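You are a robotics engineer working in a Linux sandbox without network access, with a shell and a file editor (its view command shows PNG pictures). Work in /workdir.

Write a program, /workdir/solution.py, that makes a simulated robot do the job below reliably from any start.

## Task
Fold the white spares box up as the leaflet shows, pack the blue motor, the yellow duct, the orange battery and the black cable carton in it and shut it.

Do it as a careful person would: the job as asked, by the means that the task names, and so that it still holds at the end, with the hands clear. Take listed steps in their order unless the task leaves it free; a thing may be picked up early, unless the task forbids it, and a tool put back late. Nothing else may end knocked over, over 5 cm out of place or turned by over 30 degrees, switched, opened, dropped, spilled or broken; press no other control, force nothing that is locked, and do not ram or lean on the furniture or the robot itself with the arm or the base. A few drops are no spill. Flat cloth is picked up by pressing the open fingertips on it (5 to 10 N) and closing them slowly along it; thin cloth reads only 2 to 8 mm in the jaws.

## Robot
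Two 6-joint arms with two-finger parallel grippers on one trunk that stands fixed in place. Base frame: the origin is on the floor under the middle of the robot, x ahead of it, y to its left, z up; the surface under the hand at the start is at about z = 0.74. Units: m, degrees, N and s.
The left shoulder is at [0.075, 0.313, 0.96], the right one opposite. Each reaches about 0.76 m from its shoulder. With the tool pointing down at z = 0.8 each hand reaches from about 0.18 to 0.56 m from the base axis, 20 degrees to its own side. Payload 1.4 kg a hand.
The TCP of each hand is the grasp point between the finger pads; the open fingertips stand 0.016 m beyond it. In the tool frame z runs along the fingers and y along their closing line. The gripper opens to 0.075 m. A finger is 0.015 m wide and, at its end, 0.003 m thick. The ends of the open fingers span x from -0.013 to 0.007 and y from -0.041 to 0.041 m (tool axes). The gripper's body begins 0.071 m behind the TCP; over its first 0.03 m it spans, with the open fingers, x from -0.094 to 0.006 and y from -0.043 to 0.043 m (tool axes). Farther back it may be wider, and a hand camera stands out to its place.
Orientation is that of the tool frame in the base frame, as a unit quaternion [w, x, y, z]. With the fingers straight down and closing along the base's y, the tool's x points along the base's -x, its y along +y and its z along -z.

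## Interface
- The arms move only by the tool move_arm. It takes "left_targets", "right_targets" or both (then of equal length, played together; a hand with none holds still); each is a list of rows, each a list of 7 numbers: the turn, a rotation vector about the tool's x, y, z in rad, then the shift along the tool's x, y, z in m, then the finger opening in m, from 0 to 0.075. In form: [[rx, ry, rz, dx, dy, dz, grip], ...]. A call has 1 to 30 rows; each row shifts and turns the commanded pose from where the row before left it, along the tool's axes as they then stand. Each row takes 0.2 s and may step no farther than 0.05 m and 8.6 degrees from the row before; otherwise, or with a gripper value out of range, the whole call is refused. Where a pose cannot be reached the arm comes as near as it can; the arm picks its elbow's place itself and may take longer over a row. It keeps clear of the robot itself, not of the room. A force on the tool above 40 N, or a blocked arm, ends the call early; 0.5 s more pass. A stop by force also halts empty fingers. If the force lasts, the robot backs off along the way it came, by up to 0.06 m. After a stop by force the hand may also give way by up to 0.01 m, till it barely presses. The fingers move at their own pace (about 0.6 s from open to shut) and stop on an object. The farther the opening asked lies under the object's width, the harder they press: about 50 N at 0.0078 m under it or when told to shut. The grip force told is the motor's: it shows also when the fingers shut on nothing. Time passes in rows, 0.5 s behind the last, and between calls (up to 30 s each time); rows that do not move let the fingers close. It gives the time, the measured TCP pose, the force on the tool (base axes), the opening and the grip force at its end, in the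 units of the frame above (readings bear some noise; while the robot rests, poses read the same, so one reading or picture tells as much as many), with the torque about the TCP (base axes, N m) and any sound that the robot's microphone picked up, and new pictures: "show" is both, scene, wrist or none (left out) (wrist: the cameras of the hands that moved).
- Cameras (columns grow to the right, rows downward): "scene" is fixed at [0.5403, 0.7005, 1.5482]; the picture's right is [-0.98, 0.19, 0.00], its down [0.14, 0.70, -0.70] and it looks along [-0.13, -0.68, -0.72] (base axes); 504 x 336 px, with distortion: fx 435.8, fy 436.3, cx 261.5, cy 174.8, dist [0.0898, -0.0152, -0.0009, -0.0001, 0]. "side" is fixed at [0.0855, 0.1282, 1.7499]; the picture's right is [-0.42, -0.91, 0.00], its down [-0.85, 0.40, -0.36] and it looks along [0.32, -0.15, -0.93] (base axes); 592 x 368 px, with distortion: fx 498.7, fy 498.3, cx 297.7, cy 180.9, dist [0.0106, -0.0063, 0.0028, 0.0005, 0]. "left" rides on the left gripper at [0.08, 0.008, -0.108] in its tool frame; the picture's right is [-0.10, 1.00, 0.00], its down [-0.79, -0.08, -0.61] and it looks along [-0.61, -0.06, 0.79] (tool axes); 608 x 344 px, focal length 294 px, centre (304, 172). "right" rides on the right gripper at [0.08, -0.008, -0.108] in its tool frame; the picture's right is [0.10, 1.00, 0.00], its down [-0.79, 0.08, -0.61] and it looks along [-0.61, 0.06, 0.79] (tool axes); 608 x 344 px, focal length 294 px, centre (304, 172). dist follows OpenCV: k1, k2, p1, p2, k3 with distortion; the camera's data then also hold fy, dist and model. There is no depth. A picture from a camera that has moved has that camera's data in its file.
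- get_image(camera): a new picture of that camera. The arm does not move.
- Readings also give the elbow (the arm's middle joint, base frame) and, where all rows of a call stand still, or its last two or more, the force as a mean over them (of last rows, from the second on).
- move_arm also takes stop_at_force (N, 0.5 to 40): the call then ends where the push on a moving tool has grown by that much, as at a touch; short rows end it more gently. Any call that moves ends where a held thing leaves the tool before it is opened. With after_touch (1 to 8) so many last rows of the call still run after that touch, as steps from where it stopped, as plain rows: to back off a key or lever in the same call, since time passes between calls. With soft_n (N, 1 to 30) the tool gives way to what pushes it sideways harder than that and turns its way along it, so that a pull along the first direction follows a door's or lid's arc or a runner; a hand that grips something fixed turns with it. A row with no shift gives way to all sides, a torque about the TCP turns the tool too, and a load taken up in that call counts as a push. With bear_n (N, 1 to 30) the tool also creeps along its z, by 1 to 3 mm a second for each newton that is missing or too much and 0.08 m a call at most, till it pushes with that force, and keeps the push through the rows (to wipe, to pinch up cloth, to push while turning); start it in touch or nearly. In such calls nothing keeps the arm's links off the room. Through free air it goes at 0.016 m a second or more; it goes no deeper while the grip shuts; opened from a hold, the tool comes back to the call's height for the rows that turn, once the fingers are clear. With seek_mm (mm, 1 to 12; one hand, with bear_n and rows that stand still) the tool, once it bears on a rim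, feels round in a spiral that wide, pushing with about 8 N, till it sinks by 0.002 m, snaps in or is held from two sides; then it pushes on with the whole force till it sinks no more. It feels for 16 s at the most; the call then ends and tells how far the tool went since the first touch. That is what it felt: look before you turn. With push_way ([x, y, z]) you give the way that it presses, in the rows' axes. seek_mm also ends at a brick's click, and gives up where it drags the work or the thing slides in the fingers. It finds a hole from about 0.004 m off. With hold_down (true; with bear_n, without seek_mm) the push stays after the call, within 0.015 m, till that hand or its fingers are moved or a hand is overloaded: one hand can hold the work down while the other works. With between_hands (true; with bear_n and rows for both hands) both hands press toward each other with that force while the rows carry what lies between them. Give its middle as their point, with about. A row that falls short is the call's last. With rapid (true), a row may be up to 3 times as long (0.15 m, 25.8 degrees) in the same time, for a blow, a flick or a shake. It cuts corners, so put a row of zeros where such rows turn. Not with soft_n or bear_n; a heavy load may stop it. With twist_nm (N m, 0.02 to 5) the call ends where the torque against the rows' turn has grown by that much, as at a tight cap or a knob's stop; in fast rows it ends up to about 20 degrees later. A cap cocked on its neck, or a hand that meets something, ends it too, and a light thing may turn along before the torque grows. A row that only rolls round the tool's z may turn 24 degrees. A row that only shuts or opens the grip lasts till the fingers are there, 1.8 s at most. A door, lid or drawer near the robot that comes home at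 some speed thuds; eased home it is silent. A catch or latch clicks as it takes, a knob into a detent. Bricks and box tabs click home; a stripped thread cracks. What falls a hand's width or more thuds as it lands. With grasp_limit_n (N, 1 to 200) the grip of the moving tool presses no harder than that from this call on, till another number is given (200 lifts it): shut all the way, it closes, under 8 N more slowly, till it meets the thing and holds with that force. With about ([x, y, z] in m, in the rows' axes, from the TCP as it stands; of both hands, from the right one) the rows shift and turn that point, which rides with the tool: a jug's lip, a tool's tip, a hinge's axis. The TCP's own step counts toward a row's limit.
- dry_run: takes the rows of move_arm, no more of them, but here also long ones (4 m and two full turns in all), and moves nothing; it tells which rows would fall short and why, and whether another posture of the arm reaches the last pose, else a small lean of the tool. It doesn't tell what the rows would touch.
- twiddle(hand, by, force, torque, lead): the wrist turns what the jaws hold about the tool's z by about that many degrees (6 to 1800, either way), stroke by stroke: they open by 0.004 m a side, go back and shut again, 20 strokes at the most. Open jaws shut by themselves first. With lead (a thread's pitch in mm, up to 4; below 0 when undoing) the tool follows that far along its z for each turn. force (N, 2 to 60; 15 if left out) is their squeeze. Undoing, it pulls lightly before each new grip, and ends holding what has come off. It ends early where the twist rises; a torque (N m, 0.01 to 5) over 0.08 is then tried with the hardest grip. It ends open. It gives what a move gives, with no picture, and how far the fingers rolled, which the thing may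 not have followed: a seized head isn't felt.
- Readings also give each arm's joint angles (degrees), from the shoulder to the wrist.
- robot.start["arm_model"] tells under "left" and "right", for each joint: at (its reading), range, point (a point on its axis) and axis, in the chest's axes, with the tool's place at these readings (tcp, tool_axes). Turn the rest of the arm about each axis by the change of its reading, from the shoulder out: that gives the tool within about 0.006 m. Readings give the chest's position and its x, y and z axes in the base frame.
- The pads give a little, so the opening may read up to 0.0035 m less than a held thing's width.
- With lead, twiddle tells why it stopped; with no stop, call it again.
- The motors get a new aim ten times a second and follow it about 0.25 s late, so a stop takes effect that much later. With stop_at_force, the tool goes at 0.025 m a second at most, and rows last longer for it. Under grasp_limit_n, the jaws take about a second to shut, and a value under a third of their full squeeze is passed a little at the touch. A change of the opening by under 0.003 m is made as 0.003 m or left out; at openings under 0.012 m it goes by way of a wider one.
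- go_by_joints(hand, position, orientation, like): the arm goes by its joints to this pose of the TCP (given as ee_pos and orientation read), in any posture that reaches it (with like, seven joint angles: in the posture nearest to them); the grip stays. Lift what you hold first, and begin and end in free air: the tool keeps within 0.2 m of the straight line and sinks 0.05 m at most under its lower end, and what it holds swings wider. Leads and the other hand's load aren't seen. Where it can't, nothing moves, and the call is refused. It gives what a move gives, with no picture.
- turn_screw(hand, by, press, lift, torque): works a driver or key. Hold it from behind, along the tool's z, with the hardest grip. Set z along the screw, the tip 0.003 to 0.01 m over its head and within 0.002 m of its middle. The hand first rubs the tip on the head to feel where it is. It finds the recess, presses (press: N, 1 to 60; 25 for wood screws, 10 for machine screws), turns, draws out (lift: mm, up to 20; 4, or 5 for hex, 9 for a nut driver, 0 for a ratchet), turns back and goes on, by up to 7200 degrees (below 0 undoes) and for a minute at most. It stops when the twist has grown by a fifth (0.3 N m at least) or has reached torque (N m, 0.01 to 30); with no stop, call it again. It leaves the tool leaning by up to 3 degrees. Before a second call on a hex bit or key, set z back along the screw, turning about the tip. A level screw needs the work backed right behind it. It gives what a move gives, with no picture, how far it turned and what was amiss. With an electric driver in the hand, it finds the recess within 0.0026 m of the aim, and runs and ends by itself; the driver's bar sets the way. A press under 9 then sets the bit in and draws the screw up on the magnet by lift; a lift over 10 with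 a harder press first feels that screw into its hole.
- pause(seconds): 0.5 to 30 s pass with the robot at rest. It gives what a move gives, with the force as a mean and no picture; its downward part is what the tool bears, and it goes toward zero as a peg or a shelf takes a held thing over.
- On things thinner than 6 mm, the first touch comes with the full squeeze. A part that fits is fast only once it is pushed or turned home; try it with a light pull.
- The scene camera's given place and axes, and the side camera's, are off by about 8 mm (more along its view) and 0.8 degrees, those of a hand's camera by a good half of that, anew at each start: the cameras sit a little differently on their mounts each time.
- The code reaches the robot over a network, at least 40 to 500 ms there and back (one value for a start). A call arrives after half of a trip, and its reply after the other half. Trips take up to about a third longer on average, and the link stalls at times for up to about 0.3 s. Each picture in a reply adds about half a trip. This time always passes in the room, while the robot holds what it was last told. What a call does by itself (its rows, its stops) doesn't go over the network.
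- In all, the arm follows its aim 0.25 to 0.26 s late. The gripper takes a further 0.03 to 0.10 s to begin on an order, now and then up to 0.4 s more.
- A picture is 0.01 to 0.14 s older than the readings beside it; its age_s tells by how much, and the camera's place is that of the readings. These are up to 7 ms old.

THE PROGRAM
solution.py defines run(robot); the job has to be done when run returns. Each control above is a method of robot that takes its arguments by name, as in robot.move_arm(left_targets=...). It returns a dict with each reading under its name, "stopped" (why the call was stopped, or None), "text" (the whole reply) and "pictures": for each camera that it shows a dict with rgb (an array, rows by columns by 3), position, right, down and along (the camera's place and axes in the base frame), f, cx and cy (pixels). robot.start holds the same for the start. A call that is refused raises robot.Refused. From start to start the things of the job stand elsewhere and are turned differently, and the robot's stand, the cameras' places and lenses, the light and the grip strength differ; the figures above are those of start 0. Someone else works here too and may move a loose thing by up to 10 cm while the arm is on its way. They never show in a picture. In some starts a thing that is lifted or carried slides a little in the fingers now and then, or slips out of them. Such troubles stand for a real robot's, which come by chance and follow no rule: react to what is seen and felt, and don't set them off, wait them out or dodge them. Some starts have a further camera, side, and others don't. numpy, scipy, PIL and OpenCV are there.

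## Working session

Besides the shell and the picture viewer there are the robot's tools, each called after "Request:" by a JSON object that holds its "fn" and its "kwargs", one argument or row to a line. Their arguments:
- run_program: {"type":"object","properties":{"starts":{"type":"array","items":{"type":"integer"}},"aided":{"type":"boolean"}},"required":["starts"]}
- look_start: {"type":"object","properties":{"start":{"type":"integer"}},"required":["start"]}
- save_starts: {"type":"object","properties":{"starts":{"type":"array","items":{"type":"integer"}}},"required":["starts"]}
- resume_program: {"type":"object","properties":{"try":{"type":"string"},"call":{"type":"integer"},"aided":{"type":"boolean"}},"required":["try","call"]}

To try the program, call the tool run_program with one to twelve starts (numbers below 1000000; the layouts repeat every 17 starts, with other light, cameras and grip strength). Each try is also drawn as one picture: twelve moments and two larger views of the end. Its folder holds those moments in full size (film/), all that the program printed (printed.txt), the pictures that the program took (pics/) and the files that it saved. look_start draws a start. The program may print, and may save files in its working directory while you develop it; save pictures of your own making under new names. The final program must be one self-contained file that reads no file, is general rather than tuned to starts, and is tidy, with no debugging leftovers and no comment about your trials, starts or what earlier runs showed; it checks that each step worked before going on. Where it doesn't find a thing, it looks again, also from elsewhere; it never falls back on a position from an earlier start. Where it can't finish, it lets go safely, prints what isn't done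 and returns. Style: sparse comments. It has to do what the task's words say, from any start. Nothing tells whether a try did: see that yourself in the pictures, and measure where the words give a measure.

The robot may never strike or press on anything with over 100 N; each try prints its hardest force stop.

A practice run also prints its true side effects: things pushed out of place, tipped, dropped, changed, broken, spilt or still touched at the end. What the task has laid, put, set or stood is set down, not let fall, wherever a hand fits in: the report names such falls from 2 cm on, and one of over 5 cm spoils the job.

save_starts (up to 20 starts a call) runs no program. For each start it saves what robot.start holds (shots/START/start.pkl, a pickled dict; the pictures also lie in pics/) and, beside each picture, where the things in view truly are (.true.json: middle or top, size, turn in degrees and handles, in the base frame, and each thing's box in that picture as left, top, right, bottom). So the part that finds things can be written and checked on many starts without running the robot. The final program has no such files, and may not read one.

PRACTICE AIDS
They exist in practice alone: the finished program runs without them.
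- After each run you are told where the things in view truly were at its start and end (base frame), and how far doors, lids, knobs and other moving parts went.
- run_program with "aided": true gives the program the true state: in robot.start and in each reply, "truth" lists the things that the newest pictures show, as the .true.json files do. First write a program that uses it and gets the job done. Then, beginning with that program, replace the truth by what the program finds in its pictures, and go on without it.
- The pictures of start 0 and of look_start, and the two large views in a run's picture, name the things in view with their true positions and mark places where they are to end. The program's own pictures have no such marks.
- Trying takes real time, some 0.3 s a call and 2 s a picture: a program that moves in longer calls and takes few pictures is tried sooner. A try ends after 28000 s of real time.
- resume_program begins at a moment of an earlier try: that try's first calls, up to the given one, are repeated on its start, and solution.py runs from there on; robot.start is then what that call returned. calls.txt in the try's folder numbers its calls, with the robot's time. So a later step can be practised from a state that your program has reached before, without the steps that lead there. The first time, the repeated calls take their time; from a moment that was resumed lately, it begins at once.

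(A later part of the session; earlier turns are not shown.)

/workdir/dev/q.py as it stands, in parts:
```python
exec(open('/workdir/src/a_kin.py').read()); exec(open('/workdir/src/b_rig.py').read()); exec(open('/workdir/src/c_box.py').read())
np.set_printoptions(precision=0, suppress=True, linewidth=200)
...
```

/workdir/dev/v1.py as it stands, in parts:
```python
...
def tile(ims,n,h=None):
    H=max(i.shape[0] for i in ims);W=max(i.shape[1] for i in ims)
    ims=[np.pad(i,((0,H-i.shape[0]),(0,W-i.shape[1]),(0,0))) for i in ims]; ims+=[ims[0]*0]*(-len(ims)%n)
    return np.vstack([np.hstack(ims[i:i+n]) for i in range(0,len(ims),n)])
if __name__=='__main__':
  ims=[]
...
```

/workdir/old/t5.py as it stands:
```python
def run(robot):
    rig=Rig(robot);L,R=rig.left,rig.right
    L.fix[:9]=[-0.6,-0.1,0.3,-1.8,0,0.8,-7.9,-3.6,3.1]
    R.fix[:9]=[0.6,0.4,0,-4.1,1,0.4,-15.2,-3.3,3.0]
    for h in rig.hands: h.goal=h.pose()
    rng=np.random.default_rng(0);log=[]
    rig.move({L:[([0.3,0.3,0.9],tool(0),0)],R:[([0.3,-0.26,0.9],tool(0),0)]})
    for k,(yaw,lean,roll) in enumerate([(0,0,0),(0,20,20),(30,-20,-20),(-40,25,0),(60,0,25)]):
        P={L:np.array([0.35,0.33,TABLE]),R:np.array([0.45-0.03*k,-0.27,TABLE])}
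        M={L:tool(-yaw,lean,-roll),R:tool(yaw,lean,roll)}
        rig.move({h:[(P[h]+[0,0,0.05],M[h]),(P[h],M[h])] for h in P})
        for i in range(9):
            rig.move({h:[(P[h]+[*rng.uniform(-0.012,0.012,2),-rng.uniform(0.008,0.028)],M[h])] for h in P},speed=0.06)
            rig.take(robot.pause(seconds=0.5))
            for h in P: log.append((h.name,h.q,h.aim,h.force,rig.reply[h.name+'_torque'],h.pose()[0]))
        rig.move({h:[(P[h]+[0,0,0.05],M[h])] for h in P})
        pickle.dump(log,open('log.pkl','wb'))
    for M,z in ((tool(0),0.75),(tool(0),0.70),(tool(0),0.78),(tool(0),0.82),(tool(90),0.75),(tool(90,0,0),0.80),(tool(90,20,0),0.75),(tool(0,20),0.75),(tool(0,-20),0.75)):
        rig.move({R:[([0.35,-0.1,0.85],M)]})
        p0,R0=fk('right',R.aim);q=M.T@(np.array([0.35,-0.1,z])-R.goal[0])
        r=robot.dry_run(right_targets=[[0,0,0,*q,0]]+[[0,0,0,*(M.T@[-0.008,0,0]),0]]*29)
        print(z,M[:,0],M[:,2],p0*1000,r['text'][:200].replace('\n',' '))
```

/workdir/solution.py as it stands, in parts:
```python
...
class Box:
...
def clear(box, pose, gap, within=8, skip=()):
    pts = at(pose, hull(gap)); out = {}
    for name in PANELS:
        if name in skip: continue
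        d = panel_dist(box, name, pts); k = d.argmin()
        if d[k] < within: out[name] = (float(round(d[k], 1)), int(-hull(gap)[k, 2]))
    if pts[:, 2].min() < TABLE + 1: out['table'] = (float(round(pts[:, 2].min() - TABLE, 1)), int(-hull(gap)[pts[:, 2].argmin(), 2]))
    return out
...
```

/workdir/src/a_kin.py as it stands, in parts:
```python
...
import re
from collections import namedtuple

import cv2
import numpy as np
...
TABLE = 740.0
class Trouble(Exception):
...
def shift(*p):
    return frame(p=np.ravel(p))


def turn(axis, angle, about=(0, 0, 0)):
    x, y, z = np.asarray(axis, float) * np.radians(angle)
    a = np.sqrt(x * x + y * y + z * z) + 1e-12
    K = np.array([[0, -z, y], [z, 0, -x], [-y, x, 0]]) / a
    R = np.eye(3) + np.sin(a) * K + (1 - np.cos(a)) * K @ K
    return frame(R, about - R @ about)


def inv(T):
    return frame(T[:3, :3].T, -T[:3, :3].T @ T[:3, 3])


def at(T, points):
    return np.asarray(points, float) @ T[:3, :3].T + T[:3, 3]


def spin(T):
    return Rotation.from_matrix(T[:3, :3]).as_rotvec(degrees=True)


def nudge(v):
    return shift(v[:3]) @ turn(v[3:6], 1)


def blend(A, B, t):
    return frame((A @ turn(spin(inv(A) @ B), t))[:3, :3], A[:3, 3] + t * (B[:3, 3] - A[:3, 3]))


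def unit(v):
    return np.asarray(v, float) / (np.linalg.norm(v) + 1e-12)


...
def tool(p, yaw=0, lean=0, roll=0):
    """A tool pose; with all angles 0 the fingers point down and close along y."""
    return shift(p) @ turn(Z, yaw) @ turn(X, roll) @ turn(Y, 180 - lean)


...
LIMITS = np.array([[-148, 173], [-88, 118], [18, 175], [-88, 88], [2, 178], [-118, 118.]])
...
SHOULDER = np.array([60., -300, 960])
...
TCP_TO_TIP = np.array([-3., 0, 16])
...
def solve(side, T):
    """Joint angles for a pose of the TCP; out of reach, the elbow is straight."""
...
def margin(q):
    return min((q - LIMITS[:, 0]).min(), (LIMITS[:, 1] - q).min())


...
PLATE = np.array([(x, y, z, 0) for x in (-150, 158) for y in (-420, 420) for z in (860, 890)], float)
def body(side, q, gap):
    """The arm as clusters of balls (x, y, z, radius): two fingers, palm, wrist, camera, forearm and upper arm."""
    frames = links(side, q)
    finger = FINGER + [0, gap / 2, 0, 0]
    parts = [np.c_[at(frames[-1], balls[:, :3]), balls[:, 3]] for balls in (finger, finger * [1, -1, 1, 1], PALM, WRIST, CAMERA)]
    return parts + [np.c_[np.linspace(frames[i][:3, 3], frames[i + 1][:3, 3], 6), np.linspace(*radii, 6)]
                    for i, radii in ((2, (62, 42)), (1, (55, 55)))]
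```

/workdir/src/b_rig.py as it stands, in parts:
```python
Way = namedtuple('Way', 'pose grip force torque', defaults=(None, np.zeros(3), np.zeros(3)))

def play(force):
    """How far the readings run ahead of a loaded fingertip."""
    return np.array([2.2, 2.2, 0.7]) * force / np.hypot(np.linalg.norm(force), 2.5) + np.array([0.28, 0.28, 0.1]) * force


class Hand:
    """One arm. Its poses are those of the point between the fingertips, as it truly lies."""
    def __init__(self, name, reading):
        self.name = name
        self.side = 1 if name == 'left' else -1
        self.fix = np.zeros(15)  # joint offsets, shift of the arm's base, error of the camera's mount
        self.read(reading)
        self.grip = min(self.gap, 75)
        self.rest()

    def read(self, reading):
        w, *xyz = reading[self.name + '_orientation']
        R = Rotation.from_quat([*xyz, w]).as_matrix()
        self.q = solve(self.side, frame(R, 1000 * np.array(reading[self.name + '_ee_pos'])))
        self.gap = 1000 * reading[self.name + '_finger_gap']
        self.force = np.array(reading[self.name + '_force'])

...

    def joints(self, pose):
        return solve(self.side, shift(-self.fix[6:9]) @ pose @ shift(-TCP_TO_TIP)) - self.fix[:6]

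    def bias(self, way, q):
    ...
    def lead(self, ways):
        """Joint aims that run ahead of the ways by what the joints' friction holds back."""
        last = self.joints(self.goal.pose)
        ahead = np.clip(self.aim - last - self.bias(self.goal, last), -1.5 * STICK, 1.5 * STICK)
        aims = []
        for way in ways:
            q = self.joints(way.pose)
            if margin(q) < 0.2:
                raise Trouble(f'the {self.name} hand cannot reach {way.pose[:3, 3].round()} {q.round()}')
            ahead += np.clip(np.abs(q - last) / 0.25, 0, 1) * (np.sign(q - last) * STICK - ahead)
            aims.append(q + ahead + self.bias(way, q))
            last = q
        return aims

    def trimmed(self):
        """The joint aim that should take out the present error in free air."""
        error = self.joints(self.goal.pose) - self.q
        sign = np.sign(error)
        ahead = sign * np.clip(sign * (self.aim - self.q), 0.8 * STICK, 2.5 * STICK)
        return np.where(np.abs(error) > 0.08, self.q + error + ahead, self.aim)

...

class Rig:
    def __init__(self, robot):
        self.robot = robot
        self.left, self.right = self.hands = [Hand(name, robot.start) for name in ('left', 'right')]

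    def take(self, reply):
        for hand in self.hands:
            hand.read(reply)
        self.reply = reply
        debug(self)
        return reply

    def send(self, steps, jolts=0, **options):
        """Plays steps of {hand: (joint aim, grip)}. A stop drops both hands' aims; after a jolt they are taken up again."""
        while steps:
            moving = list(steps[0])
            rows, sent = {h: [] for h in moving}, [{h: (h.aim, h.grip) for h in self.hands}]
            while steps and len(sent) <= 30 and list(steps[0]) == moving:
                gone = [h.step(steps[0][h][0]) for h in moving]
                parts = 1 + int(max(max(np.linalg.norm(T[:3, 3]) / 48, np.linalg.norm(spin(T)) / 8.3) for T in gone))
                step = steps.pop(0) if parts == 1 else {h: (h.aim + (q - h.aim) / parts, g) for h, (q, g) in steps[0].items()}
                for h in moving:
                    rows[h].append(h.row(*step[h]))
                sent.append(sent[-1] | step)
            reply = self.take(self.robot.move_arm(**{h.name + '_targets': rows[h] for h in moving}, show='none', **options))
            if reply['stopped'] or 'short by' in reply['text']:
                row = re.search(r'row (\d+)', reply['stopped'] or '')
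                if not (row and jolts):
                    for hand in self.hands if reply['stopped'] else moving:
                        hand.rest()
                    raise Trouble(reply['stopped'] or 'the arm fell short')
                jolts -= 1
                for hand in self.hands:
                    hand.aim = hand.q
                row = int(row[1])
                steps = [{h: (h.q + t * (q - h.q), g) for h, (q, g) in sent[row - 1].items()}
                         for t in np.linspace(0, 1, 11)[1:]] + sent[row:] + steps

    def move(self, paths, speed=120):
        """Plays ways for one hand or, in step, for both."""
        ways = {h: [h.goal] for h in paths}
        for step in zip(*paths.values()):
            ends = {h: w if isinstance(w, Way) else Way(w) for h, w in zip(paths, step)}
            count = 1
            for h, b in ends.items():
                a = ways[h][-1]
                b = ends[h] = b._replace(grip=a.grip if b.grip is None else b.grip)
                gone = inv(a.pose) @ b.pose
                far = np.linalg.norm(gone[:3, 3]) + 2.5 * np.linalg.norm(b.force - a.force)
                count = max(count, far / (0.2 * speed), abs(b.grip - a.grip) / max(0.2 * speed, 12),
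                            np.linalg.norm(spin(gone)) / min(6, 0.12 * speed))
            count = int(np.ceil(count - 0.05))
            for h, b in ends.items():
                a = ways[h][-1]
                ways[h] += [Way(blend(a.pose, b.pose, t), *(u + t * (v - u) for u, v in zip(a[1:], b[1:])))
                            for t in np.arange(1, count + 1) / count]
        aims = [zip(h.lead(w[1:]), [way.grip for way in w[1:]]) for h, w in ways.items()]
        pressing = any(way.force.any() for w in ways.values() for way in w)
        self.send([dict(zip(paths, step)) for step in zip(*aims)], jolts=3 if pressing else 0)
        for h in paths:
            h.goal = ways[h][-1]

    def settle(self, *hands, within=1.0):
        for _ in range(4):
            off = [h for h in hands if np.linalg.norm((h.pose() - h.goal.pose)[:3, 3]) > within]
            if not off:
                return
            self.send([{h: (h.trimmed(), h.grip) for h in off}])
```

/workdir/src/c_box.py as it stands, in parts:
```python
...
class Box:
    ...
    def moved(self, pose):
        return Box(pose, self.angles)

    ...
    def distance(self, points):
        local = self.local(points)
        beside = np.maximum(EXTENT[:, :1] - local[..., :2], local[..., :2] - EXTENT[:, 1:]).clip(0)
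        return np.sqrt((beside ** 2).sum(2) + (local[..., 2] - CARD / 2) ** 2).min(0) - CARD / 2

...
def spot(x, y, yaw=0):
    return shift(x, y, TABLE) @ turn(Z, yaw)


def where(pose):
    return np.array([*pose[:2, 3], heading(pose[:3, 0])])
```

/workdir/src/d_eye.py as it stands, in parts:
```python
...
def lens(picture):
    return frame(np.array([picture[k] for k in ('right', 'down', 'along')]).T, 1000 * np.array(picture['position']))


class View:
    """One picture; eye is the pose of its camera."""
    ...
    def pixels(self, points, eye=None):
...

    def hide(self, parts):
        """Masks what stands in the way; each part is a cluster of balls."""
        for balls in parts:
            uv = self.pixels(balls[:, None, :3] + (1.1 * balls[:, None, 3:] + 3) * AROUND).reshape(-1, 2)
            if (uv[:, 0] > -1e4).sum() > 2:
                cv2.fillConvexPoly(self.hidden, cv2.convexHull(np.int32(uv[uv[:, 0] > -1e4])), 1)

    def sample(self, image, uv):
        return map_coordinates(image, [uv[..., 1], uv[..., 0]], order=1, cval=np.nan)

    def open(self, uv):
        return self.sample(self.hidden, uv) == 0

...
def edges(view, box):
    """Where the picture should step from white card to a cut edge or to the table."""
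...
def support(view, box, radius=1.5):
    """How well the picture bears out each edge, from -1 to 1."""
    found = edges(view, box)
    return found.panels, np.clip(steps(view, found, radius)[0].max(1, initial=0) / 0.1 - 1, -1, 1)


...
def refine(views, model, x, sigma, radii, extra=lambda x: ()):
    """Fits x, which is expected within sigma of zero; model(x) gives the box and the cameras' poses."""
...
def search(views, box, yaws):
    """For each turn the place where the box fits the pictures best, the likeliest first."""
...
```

View /workdir/v/a.png

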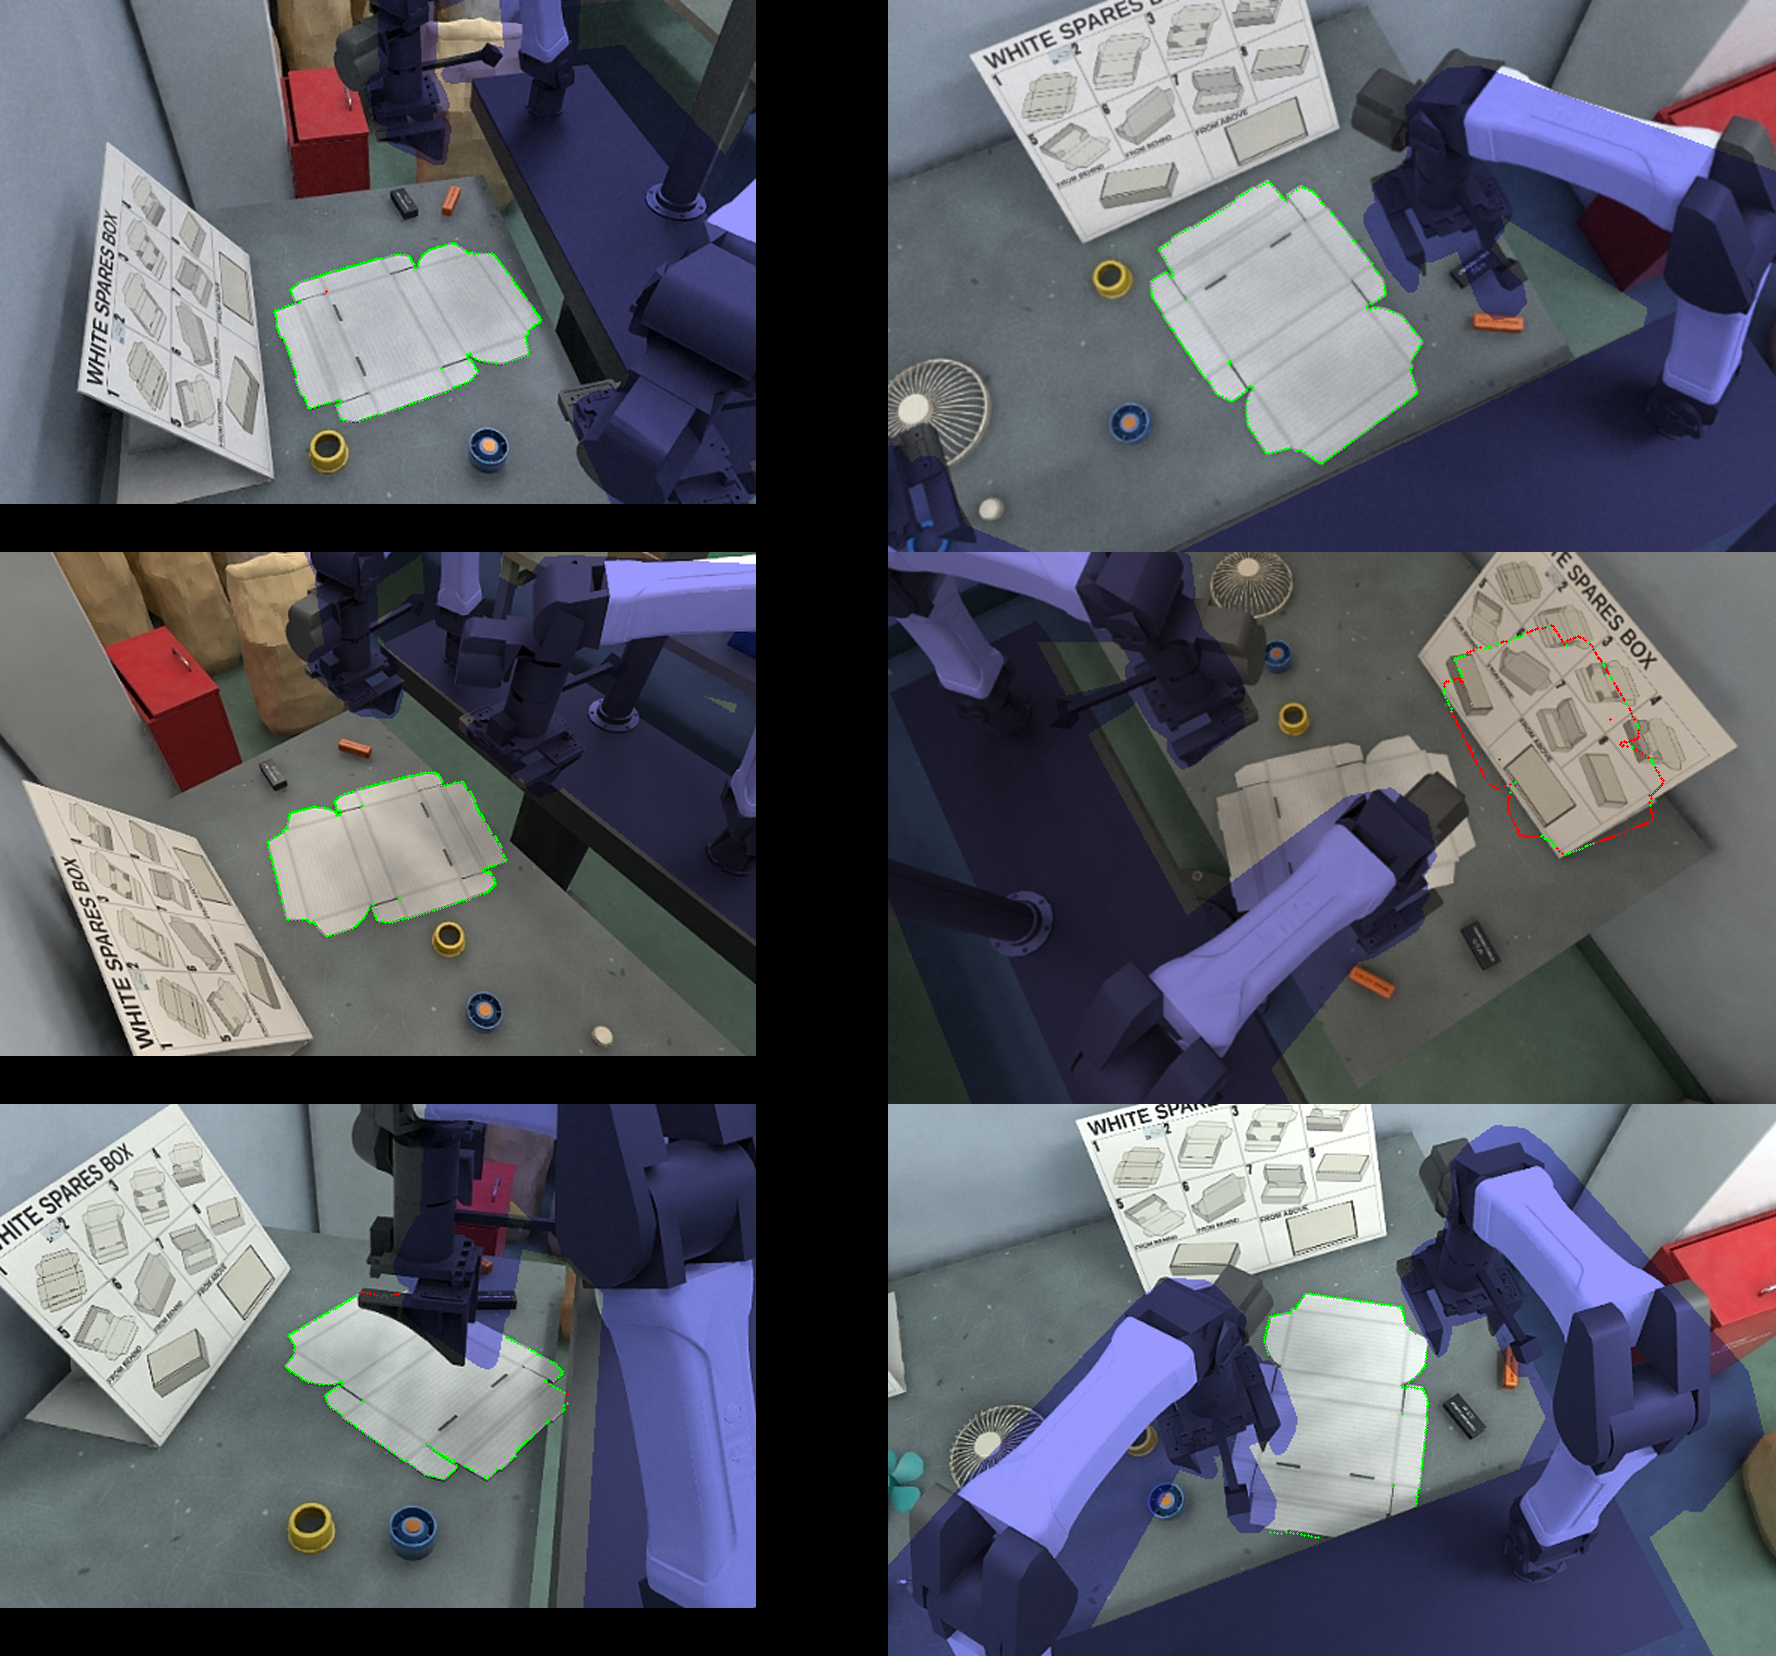

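```bash
cd /workdir && python - <<'E'
s=open('src/a_kin.py').read()
s=s.replace("""    return parts + [np.c_[np.linspace""","""    parts[3] = np.r_[parts[3], [(*at(frames[3], (-62, 0, 70)), 36)]]
    return parts + [np.c_[np.linspace""")
open('src/a_kin.py','w').write(s)
s=open('src/b_rig.py').read()
s=s.replace("""def play(force):""","""def as_way(way):
    return way if isinstance(way, Way) else Way(way)


def up(way, height, grip=None):
    way = as_way(way)
    return Way(shift(0, 0, height) @ way.pose, way.grip if grip is None else grip)


def play(force):""")
s=s.replace("""        self.read(reading)
        self.grip = min""","""        self.read(reading)
        self.mount = inv(self.pose()) @ lens(reading['pictures'][name])
        self.load = np.zeros((0, 4))
        self.grip = min""")
s=s.replace("""    def joints(self, pose):
        return solve(self.side, shift(-self.fix[6:9]) @ pose @ shift(-TCP_TO_TIP)) - self.fix[:6]
""","""    def eye(self, q=None, fix=None):
        return self.pose(q, fix) @ self.mount @ nudge((self.fix if fix is None else fix)[9:])

    def body(self, q=None, gap=None):
        parts = body(self.side, (self.q if q is None else q) + self.fix[:6], self.gap if gap is None else gap)
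        return [balls + [*self.fix[6:9], 0] for balls in parts]

    def joints(self, pose):
        return solve(self.side, shift(-self.fix[6:9]) @ pose @ shift(-TCP_TO_TIP)) - self.fix[:6]

    def slack(self, way):
        return margin(self.joints(as_way(way).pose))

    def nearest(self, pose):
        \"\"\"Joint angles that come near a pose, be it in reach or not.\"\"\"
        for lean in range(0, 45, 3):
            along = np.cross(pose[:3, 3] - SHOULDER * [1, -self.side, 1], Z)
            q = self.joints(turn(unit(along), lean, pose[:3, 3]) @ pose)
            if q[2] > LIMITS[2, 0] + 4 and q[3] < LIMITS[3, 1] - 2:
                break
        return np.clip(q, LIMITS[:, 0] + 1.5, LIMITS[:, 1] - 1.5)
""")
s=s.replace("""            if margin(q) < 0.2:
                raise Trouble(f'the {self.name} hand cannot reach {way.pose[:3, 3].round()} {q.round()}')
""","")
i=s.index('class Rig:'); j=s.index('    def send(')
s=s[:i]+'''class Rig:
    """The robot, with what it knows of the room, the box and the parts."""

    def __init__(self, robot):
        self.robot = robot
        self.left, self.right = self.hands = [Hand(name, robot.start) for name in ('left', 'right')]
        self.eyes = {name: lens(picture) for name, picture in robot.start['pictures'].items() if name not in ('left', 'right')}
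        self.room = self.box = None
        self.parts = {}
        self.heard = ''
        self.rehearsing = False

    def other(self, hand):
        return self.left if hand is self.right else self.right

    def take(self, reply):
        for hand in self.hands:
            hand.read(reply)
        self.heard += ' '.join(re.findall(r'heard.*', reply['text']))
        self.reply = reply
        debug(self)
        return reply

    def pause(self, seconds):
        if not self.rehearsing:
            self.take(self.robot.pause(seconds=seconds))

    def view(self, name, picture=None):
        picture = picture or self.robot.get_image(camera=name)['pictures'][name]
        hand = next((h for h in self.hands if h.name == name), None)
        view = View(name, picture, hand.eye() if hand else self.eyes[name])
        view.hand, view.q = hand, hand and hand.q
        view.arms = [(h, h.q, h.gap) for h in self.hands]
        view.hide()
        return view

'''+s[j:]
i=s.index('    def move(')
s=s[:i]+'''    def move(self, paths, speed=120):
        """Plays ways for one hand or, in step, for both."""
        ways = {h: [h.goal] for h in paths}
        for step in zip(*paths.values()):
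            ends, count = dict(zip(paths, map(as_way, step))), 1
            for h, b in ends.items():
                a = ways[h][-1]
                b = ends[h] = b._replace(grip=a.grip if b.grip is None else b.grip)
                gone = inv(a.pose) @ b.pose
                far = np.linalg.norm(gone[:3, 3]) + 2.5 * np.linalg.norm(b.force - a.force)
                count = max(count, far / (0.2 * speed), abs(b.grip - a.grip) / max(0.2 * speed, 12),
                            np.linalg.norm(spin(gone)) / min(7, 0.12 * speed))
            count = int(np.ceil(count / (6 if self.rehearsing else 1) - 0.05))
            for h, b in ends.items():
                a = ways[h][-1]
                ways[h] += [Way(blend(a.pose, b.pose, t), *(u + t * (v - u) for u, v in zip(a[1:], b[1:])))
                            for t in np.arange(1, count + 1) / count]
        for h, path in ways.items():
            if min(map(h.slack, path[1:])) < (1 if self.rehearsing else 0.2):
                raise Trouble(f'the {h.name} hand cannot reach so far')
        if self.rehearsing:
            for step in list(zip(*ways.values()))[1:]:
                self.imagine(dict(zip(paths, step)))
        else:
            aims = [zip(h.lead(path[1:]), [way.grip for way in path[1:]]) for h, path in ways.items()]
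            pressing = any(way.force.any() or way.torque.any() for path in ways.values() for way in path)
            self.send([dict(zip(paths, step)) for step in zip(*aims)], jolts=3 if pressing else 0)
        for h in paths:
            h.goal = ways[h][-1]

    def settle(self, *hands, within=1.5):
        for _ in range(0 if self.rehearsing else 4):
            off = [h for h in hands if np.linalg.norm((h.pose() - h.goal.pose)[:3, 3]) > within]
            if off:
                self.send([{h: (h.trimmed(), h.grip) for h in off}])

    def squeeze(self, hand, grip, limit=200):
        if not self.rehearsing:
            self.send([{hand: (hand.aim, grip)}], jolts=3, grasp_limit_n=limit)
        hand.goal = hand.goal._replace(grip=grip)

    def clearance(self, postures, loose=True):
        """The least room round hands in these (joint angles, opening); loose takes in the table, the box and the parts."""
        bodies = {h: np.vstack(h.body(*postures.get(h, ()))[:6]) for h in self.hands}
        a, b = bodies.values()
        gaps = [(np.linalg.norm(a[:, None, :3] - b[:, :3], axis=2) - a[:, 3:] - b[:, 3]).min() + 8]
        for h in postures:
            balls = np.r_[bodies[h], np.c_[at(h.pose(postures[h][0]), h.load[:, :3]), h.load[:, 3]]]
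            points, radii = balls[:, :3], balls[:, 3]
            apart = [np.linalg.norm(np.maximum(PLATE[0, :3] - points, points - PLATE[-1, :3]).clip(0), axis=1)]
            if self.room:
                apart.append(self.room.distance(points))
            if loose:
                apart.append(points[:, 2] - TABLE - (0 if self.room else 70))
                apart += [thing.distance(points) for thing in (self.box, *self.parts.values()) if thing]
            gaps.append((np.min(apart, axis=0) - radii).min())
        return min(gaps)

    def imagine(self, ways):
        for h, way in ways.items():
            h.q = h.aim = h.joints(way.pose)
            h.gap = way.grip
            if way.pose[2, 3] < TABLE + 5 and not self.room.bears(way.pose[:3, 3]):
                raise Trouble('a finger would miss the table')
        if self.clearance({h: (h.q, h.gap) for h in ways}, loose=False) < 5:
            raise Trouble('an arm would come too near something')

    def can(self, skill, *how):
        """Goes through a skill in thought only."""
        kept = [(thing, copy(vars(thing))) for thing in (self, *self.hands)]
        self.rehearsing, self.parts = True, copy(self.parts)
        try:
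            skill(self, *how)
            return True
        except Trouble as trouble:
            WHY.append(str(trouble))
            return False
        finally:
            for thing, state in kept:
                vars(thing).update(state)

    def route(self, ends, height):
        """Joint angles and openings that take the hands up to a height, over and down to their ends, if all is clear."""
        corners = {}
        for h, end in ends.items():
            high = [h.nearest(up(T, TABLE + height - T[2, 3]).pose) if T[2, 3] < TABLE + height else h.joints(T)
                    for T in (h.goal.pose, end.pose)]
            grips = 2 * [h.goal.grip] + 2 * [h.goal.grip if end.grip is None else end.grip]
            corners[h] = np.c_[[h.joints(h.goal.pose), *high, h.joints(end.pose)], grips]
        path = [{h: c[0] for h, c in corners.items()}]
        for leg in range(3):
            gone = [inv(h.pose(c[leg, :6])) @ h.pose(c[leg + 1, :6]) for h, c in corners.items()]
            count = max(max(np.linalg.norm(T[:3, 3]) / 40, np.linalg.norm(spin(T)) / 6.3) for T in gone)
            count = 2 * int(np.ceil(count - 0.02) + (leg == 1))
            path += [{h: c[leg] + (c[leg + 1] - c[leg]) * (i + 1) / count for h, c in corners.items()} for i in range(count)]
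        room = lambda i: self.clearance({h: (v[:6], v[6]) for h, v in path[i].items()})
        first, last = room(0), room(-1)
        for i in np.random.default_rng(0).permutation(len(path)):
            if room(i) < min(12, first - 2 + 3 * i, last - 2 + 3 * (len(path) - 1 - i)):
                return None
        return {h: [Way(h.pose(step[h][:6]), step[h][6]) for step in path[2::2]] for h in ends}

    def travel(self, ends):
        """Takes hands through free air."""
        ends = {h: as_way(end) for h, end in ends.items()}
        if min(h.slack(end) for h, end in ends.items()) < 1:
            raise Trouble('a hand cannot reach so far')
        if self.rehearsing:
            self.imagine({h: end._replace(grip=h.goal.grip if end.grip is None else end.grip) for h, end in ends.items()})
            for h, end in ends.items():
                h.goal = Way(end.pose, h.gap)
            return
        for height in (0, 75, 100, 130, 160, 200, 240, 280):
            route = self.route(ends, height)
            if route:
                return self.move(route, 240)
        if len(ends) == 1:
            raise Trouble('there is no free way for the hand')
        for h in sorted(ends, key=lambda h: h.side * (h.goal.pose - ends[h].pose)[1, 3]):
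            self.travel({h: ends[h]})
'''
open('src/b_rig.py','w').write(s)
s=open('src/a_kin.py').read()
s=s.replace("from collections import namedtuple\n","from collections import namedtuple\nfrom copy import copy\n")
open('src/a_kin.py','w').write(s)
s=open('src/d_eye.py').read()
s=s.replace('''    def hide(self, parts):
        """Masks what stands in the way; each part is a cluster of balls."""
        for balls in parts:
''','''    def hide(self):
        """Masks the robot."""
        self.hidden[:] = 0
        for balls in [part for hand, q, gap in self.arms for part in hand.body(q, gap)] + [PLATE]:
''')
open('src/d_eye.py','w').write(s)
E
cat > src/e_survey.py <<'E'


# ---- finding the blank, and learning from it where the cameras and the fingertips truly lie ----

HAND_ERROR = np.array([1.5, 1.5, 1.5, 3, 1.5, 1.5, 12, 12, 8, 4, 4, 4, 0.6, 0.6, 0.6])
EYE_ERROR = np.array([8, 8, 12, 0.8, 0.8, 0.8])
PEEPS = [(-40, 90, 190, -30, 20, 0), (0, 150, 120, 0, 10, -30), (20, 70, 130, -80, 10, 0), (-30, 10, 150, -60, 30, 15),
         (-10, 80, 120, 50, 0, -10), (30, 130, 110, -100, 30, 0), (-20, -20, 130, -15, 5, -10), (50, 60, 170, -20, 30, 0)]


def slid(box, x):
    return box.moved(box.pose @ shift(x[0], x[1], 0) @ turn(Z, x[2]))


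def find_blank(views):
    """The flat blank as each fixed camera has it, if any shows it."""
    found = []
    for view in views:
        for box in search([view], Box(spot(400, 0)), range(0, 360, 5))[:3]:
            x, _ = refine([view], lambda x: (slid(box, x), [view.eye]), np.zeros(3), np.array([10., 10, 5]), (6, 4, 2))
            found.append((support(view, slid(box, x))[1].sum(), slid(box, x)))
    score, box = max(found, key=lambda pair: pair[0])
    return box if score > 110 else None


def fingertips(views):
    """The pixels of the two open fingertips, which stand still in the hand's pictures."""
    bright = cv2.GaussianBlur(np.max([view.rgb.max(2) for view in views], axis=0), (0, 0), 0.6)
    tips = []
    for u, v in views[0].pixels(at(views[0].hand.pose(views[0].q), OPEN_TIPS)).astype(int):
        window = cv2.resize(bright[v - 30:v + 40, u - 35:u + 35], None, fx=8, fy=8)
        dark = window < (np.percentile(window[-150:], 10) + np.median(window[:100])) / 2
        labels = cv2.connectedComponents(np.uint8(dark))[1]
        rows, columns = np.nonzero(labels == np.bincount(labels[-1][dark[-1]], minlength=2).argmax())
        end = (rows > rows.min() + 8) & (rows < rows.min() + 32)
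        tips.append(((columns[end].mean() + 0.5) / 8 + u - 35.5, rows.min() / 8 + v - 30.5))
    return np.array(tips)


OPEN_TIPS = np.array([(9.5, -39, 0), (9.5, 39, 0)])


def lined_up(view, box):
    """The camera's pose, tilted and panned so that the blank lies near its edges in the picture."""
    found = edges(view, box)
    shifts = np.array(list(np.ndindex(21, 21))) * 5. - 50
    uv = found.uv + shifts[:, None]
    inside, outside = (view.sample(view.white, uv + s * found.normals) for s in (-5, 5))
    u, v = shifts[np.nan_to_num((inside - outside) / (inside + 20)).clip(-0.2, 0.3).sum(1).argmax()]
    return view.eye @ turn(np.array([v, -u, 0]) / view.focal[0], np.degrees(1))


def calibrate(rig, views, blank):
    names, tips = list(rig.eyes), {h: fingertips([v for v in views if v.hand is h]) for h in rig.hands}
    told = dict(rig.eyes)

    def unpack(x):
        return slid(blank, x), dict(zip(rig.hands, x[3:33].reshape(2, 15))), {
            name: told[name] @ nudge(error) for name, error in zip(names, x[33:].reshape(-1, 6))}

    def model(x):
        box, fixes, eyes = unpack(x)
        return box, [view.hand.eye(view.q, fixes[view.hand]) if view.hand else eyes[view.name] for view in used]

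    def tip_misses(x):
        fixes = unpack(x)[1]
        return np.ravel([2 * (next(v for v in views if v.hand is h).pixels(OPEN_TIPS, h.mount @ nudge(fixes[h][9:])) - tips[h])
                         for h in rig.hands])

    sigma = np.r_[20, 20, 3, HAND_ERROR, HAND_ERROR, np.tile(EYE_ERROR, len(names))]
    used = [view for view in views if not view.hand]
    x, _ = refine(used, model, np.zeros(len(sigma)), sigma, (14, 10, 6, 3, 2), tip_misses)
    for hand in rig.hands:
        own, box, aims = [view for view in views if view.hand is hand], unpack(x)[0], []
        for view in own:
            start = lined_up(view, box)
            error = np.array([15., 15, 15, 3, 3, 3])
            refine([view], lambda e: (box, [start @ nudge(e)]), np.zeros(6), error, (16, 10, 6, 3))
            aims.append((view, view.eye, max(support(view, box)[1].sum(), 0) / 100))
        part = slice(3, 18) if hand is rig.left else slice(18, 33)

        def off(fix):
            gone = [(inv(eye) @ hand.eye(view.q, fix), weight) for view, eye, weight in aims]
            return np.r_[np.ravel([weight * np.r_[T[:3, 3] / 4, spin(T)] for T, weight in gone]), fix / HAND_ERROR / 2]

        x[part] = least_squares(off, np.zeros(15), loss='cauchy').x
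    used = views
    x, _ = refine(used, model, x, sigma, (8, 5, 3, 2, 2), tip_misses)
    rig.box, fixes, rig.eyes = unpack(x)
    for hand in rig.hands:
        hand.fix = fixes[hand]
        hand.goal = Way(hand.pose(), hand.grip)
    for view in views:
        view.hide()
    return x


def wide(hand):
    return Way(tool((240, 480 * hand.side, 950), 0, 10), 75)


def survey(rig):
    views = [rig.view(name, rig.robot.start['pictures'][name]) for name in rig.eyes]
    rig.travel({h: wide(h) for h in rig.hands})
    views += [rig.view(name) for name in rig.eyes]
    blank = find_blank(views)
    middle = np.clip(at(blank.pose, (0, 45, 0)), (330, -60, TABLE), (410, 60, TABLE))
    for hand in rig.hands:
        for x, y, z, yaw, lean, roll in PEEPS:
            pose = tool(middle + (x, y * hand.side, z), yaw * hand.side, lean, roll * hand.side)
            rig.travel({hand: hand.pose(hand.nearest(pose)), rig.other(hand): wide(rig.other(hand))})
            rig.pause(0.5)
            views.append(rig.view(hand.name))
        views += [rig.view(name) for name in rig.eyes]
    return views, blank
E
cat > dev/dbg.py <<'E'

import pickle, os, sys
np.set_printoptions(precision=1, suppress=True, linewidth=200)
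PARTS_ = ['left side', 'right side', 'left front ear', 'right front ear', 'left back ear', 'right back ear', 'front wall', 'wall top', 'inner wall', 'back wall', 'lid', 'left lid wing', 'right lid wing', 'lid flap']
SHORT = dict(zip(PARTS_, 'LS RS LF RF LB RB FW WT IW BW LID LW RW FL'.split()))
MINE = {p: p.replace('lid wing', 'wing').replace('lid flap', 'flap') for p in PARTS_}
LOG = []; TRUTH = {}; WHY = []
def note(reply):
    for t in reply.get('truth') or []: TRUTH[t['name']] = t
def debug(rig):
    r = rig.reply; note(r)
    for line in r['text'].splitlines():
        if any(w in line for w in ('sound', 'heard', 'reach', 'clear', 'click', 'thud')): print('  !', line[:200])
    if r['stopped']: print("  ! stopped", r["stopped"][:90])
def angles():
    return {MINE[p]: TRUTH['white spares box ' + p]['now'] for p in PARTS_ if 'white spares box ' + p in TRUTH}
def true_box():
    b = TRUTH['white spares box']
    return Box(spot(b['centre'][0] * 1000, b['centre'][1] * 1000, b['yaw']), angles())
def pack_views(views):
    return [(v.name, v.picture, [(q, g) for h, q, g in v.arms]) for v in views]
E
cat > dev/g0.py <<'E'
def run(robot):
    note(robot.start); rig = Rig(robot)
    views, blank = survey(rig)
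    pickle.dump(dict(start=robot.start, views=pack_views(views), truth=TRUTH), open('survey.pkl', 'wb'))
    print('blank', where(blank.pose), where(true_box().pose), rig.reply['time'])
E
cat > mk.sh <<'E'
#!/bin/bash
cat src/[a-z]_*.py dev/dbg.py "$@" > solution.py
E
cat > dev/fake.py <<'E'
"""Kinematic stand-in with the start's pictures. usage: fake.py starts..."""
import sys, pickle, os, json, glob, numpy as np
from scipy.spatial.transform import Rotation as Ro
os.makedirs('/tmp/fake', exist_ok=True); os.chdir('/tmp/fake')
ns = {}; exec(compile(open('/workdir/solution.py').read(), '/workdir/solution.py', 'exec'), ns)
class Fake:
    class Refused(Exception): pass
    def __init__(s, n):
        s.start = pickle.load(open(f'/workdir/shots/{n}/start.pkl', 'rb')); s.t = 0; s.calls = 0
        s.start['truth'] = [t for f in glob.glob(f'/workdir/shots/{n}/pics/*.true.json') for t in (lambda j: j if isinstance(j, list) else j.get('things', j))(json.load(open(f)))]
        s.r = dict(s.start, truth=None)
    def reply(s):
        for h in s.rig.hands:
            T = ns['links'](h.side, h.aim)[-1]; x, y, z, w = Ro.from_matrix(T[:3, :3]).as_quat()
            s.r[h.name + '_ee_pos'] = T[:3, 3] / 1000; s.r[h.name + '_orientation'] = [w, x, y, z]
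        s.calls += 1
        return dict(s.r, time=round(s.t, 1), stopped=None, text='')
    def move_arm(s, **k):
        n = len(k.get('left_targets') or k.get('right_targets')); s.t += 0.2 * n + 0.8
        for side in ('left', 'right'):
            if k.get(side + '_targets'): s.r[side + '_finger_gap'] = k[side + '_targets'][-1][6]
        return s.reply()
    def pause(s, seconds): s.t += seconds + 0.3; return s.reply()
    def get_image(s, camera): s.t += 0.4; return s.reply()
init = ns['Rig'].__init__
def hook(self, robot): init(self, robot); robot.rig = self
ns['Rig'].__init__ = hook
ns['Hand'].bias = lambda s, w, q: 0
ns['STICK'][:] = 1e-3
if __name__ == '__main__':
    for n in sys.argv[1:]:
        f = Fake(int(n)); ns['run'](f); print(n, 'fake ok, time', round(f.t), 'calls', f.calls)
E
./mk.sh dev/g0.py && time python dev/fake.py 0 2 5 11 14 2>&1 | tail -20
```

```text
blank [447.8  61.4 100.6] [442.  69. 101.] 78.8
0 fake ok, time 80 calls 55
blank [507.5   8.4  90.8] [521.  13.  91.] 79.4
2 fake ok, time 81 calls 55
blank [257.8  46.5 -73.1] [265.  56. -72.] 79.0
5 fake ok, time 80 calls 55
blank [ 347.  -132.9 -117.3] [ 320. -127. -119.] 80.8
11 fake ok, time 82 calls 55
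blank [352.6 -41.5 -96.5] [359. -51. -95.] 79.6
14 fake ok, time 81 calls 55
real	0m20.521s
user	0m17.746s
sys	0m0.545s
```

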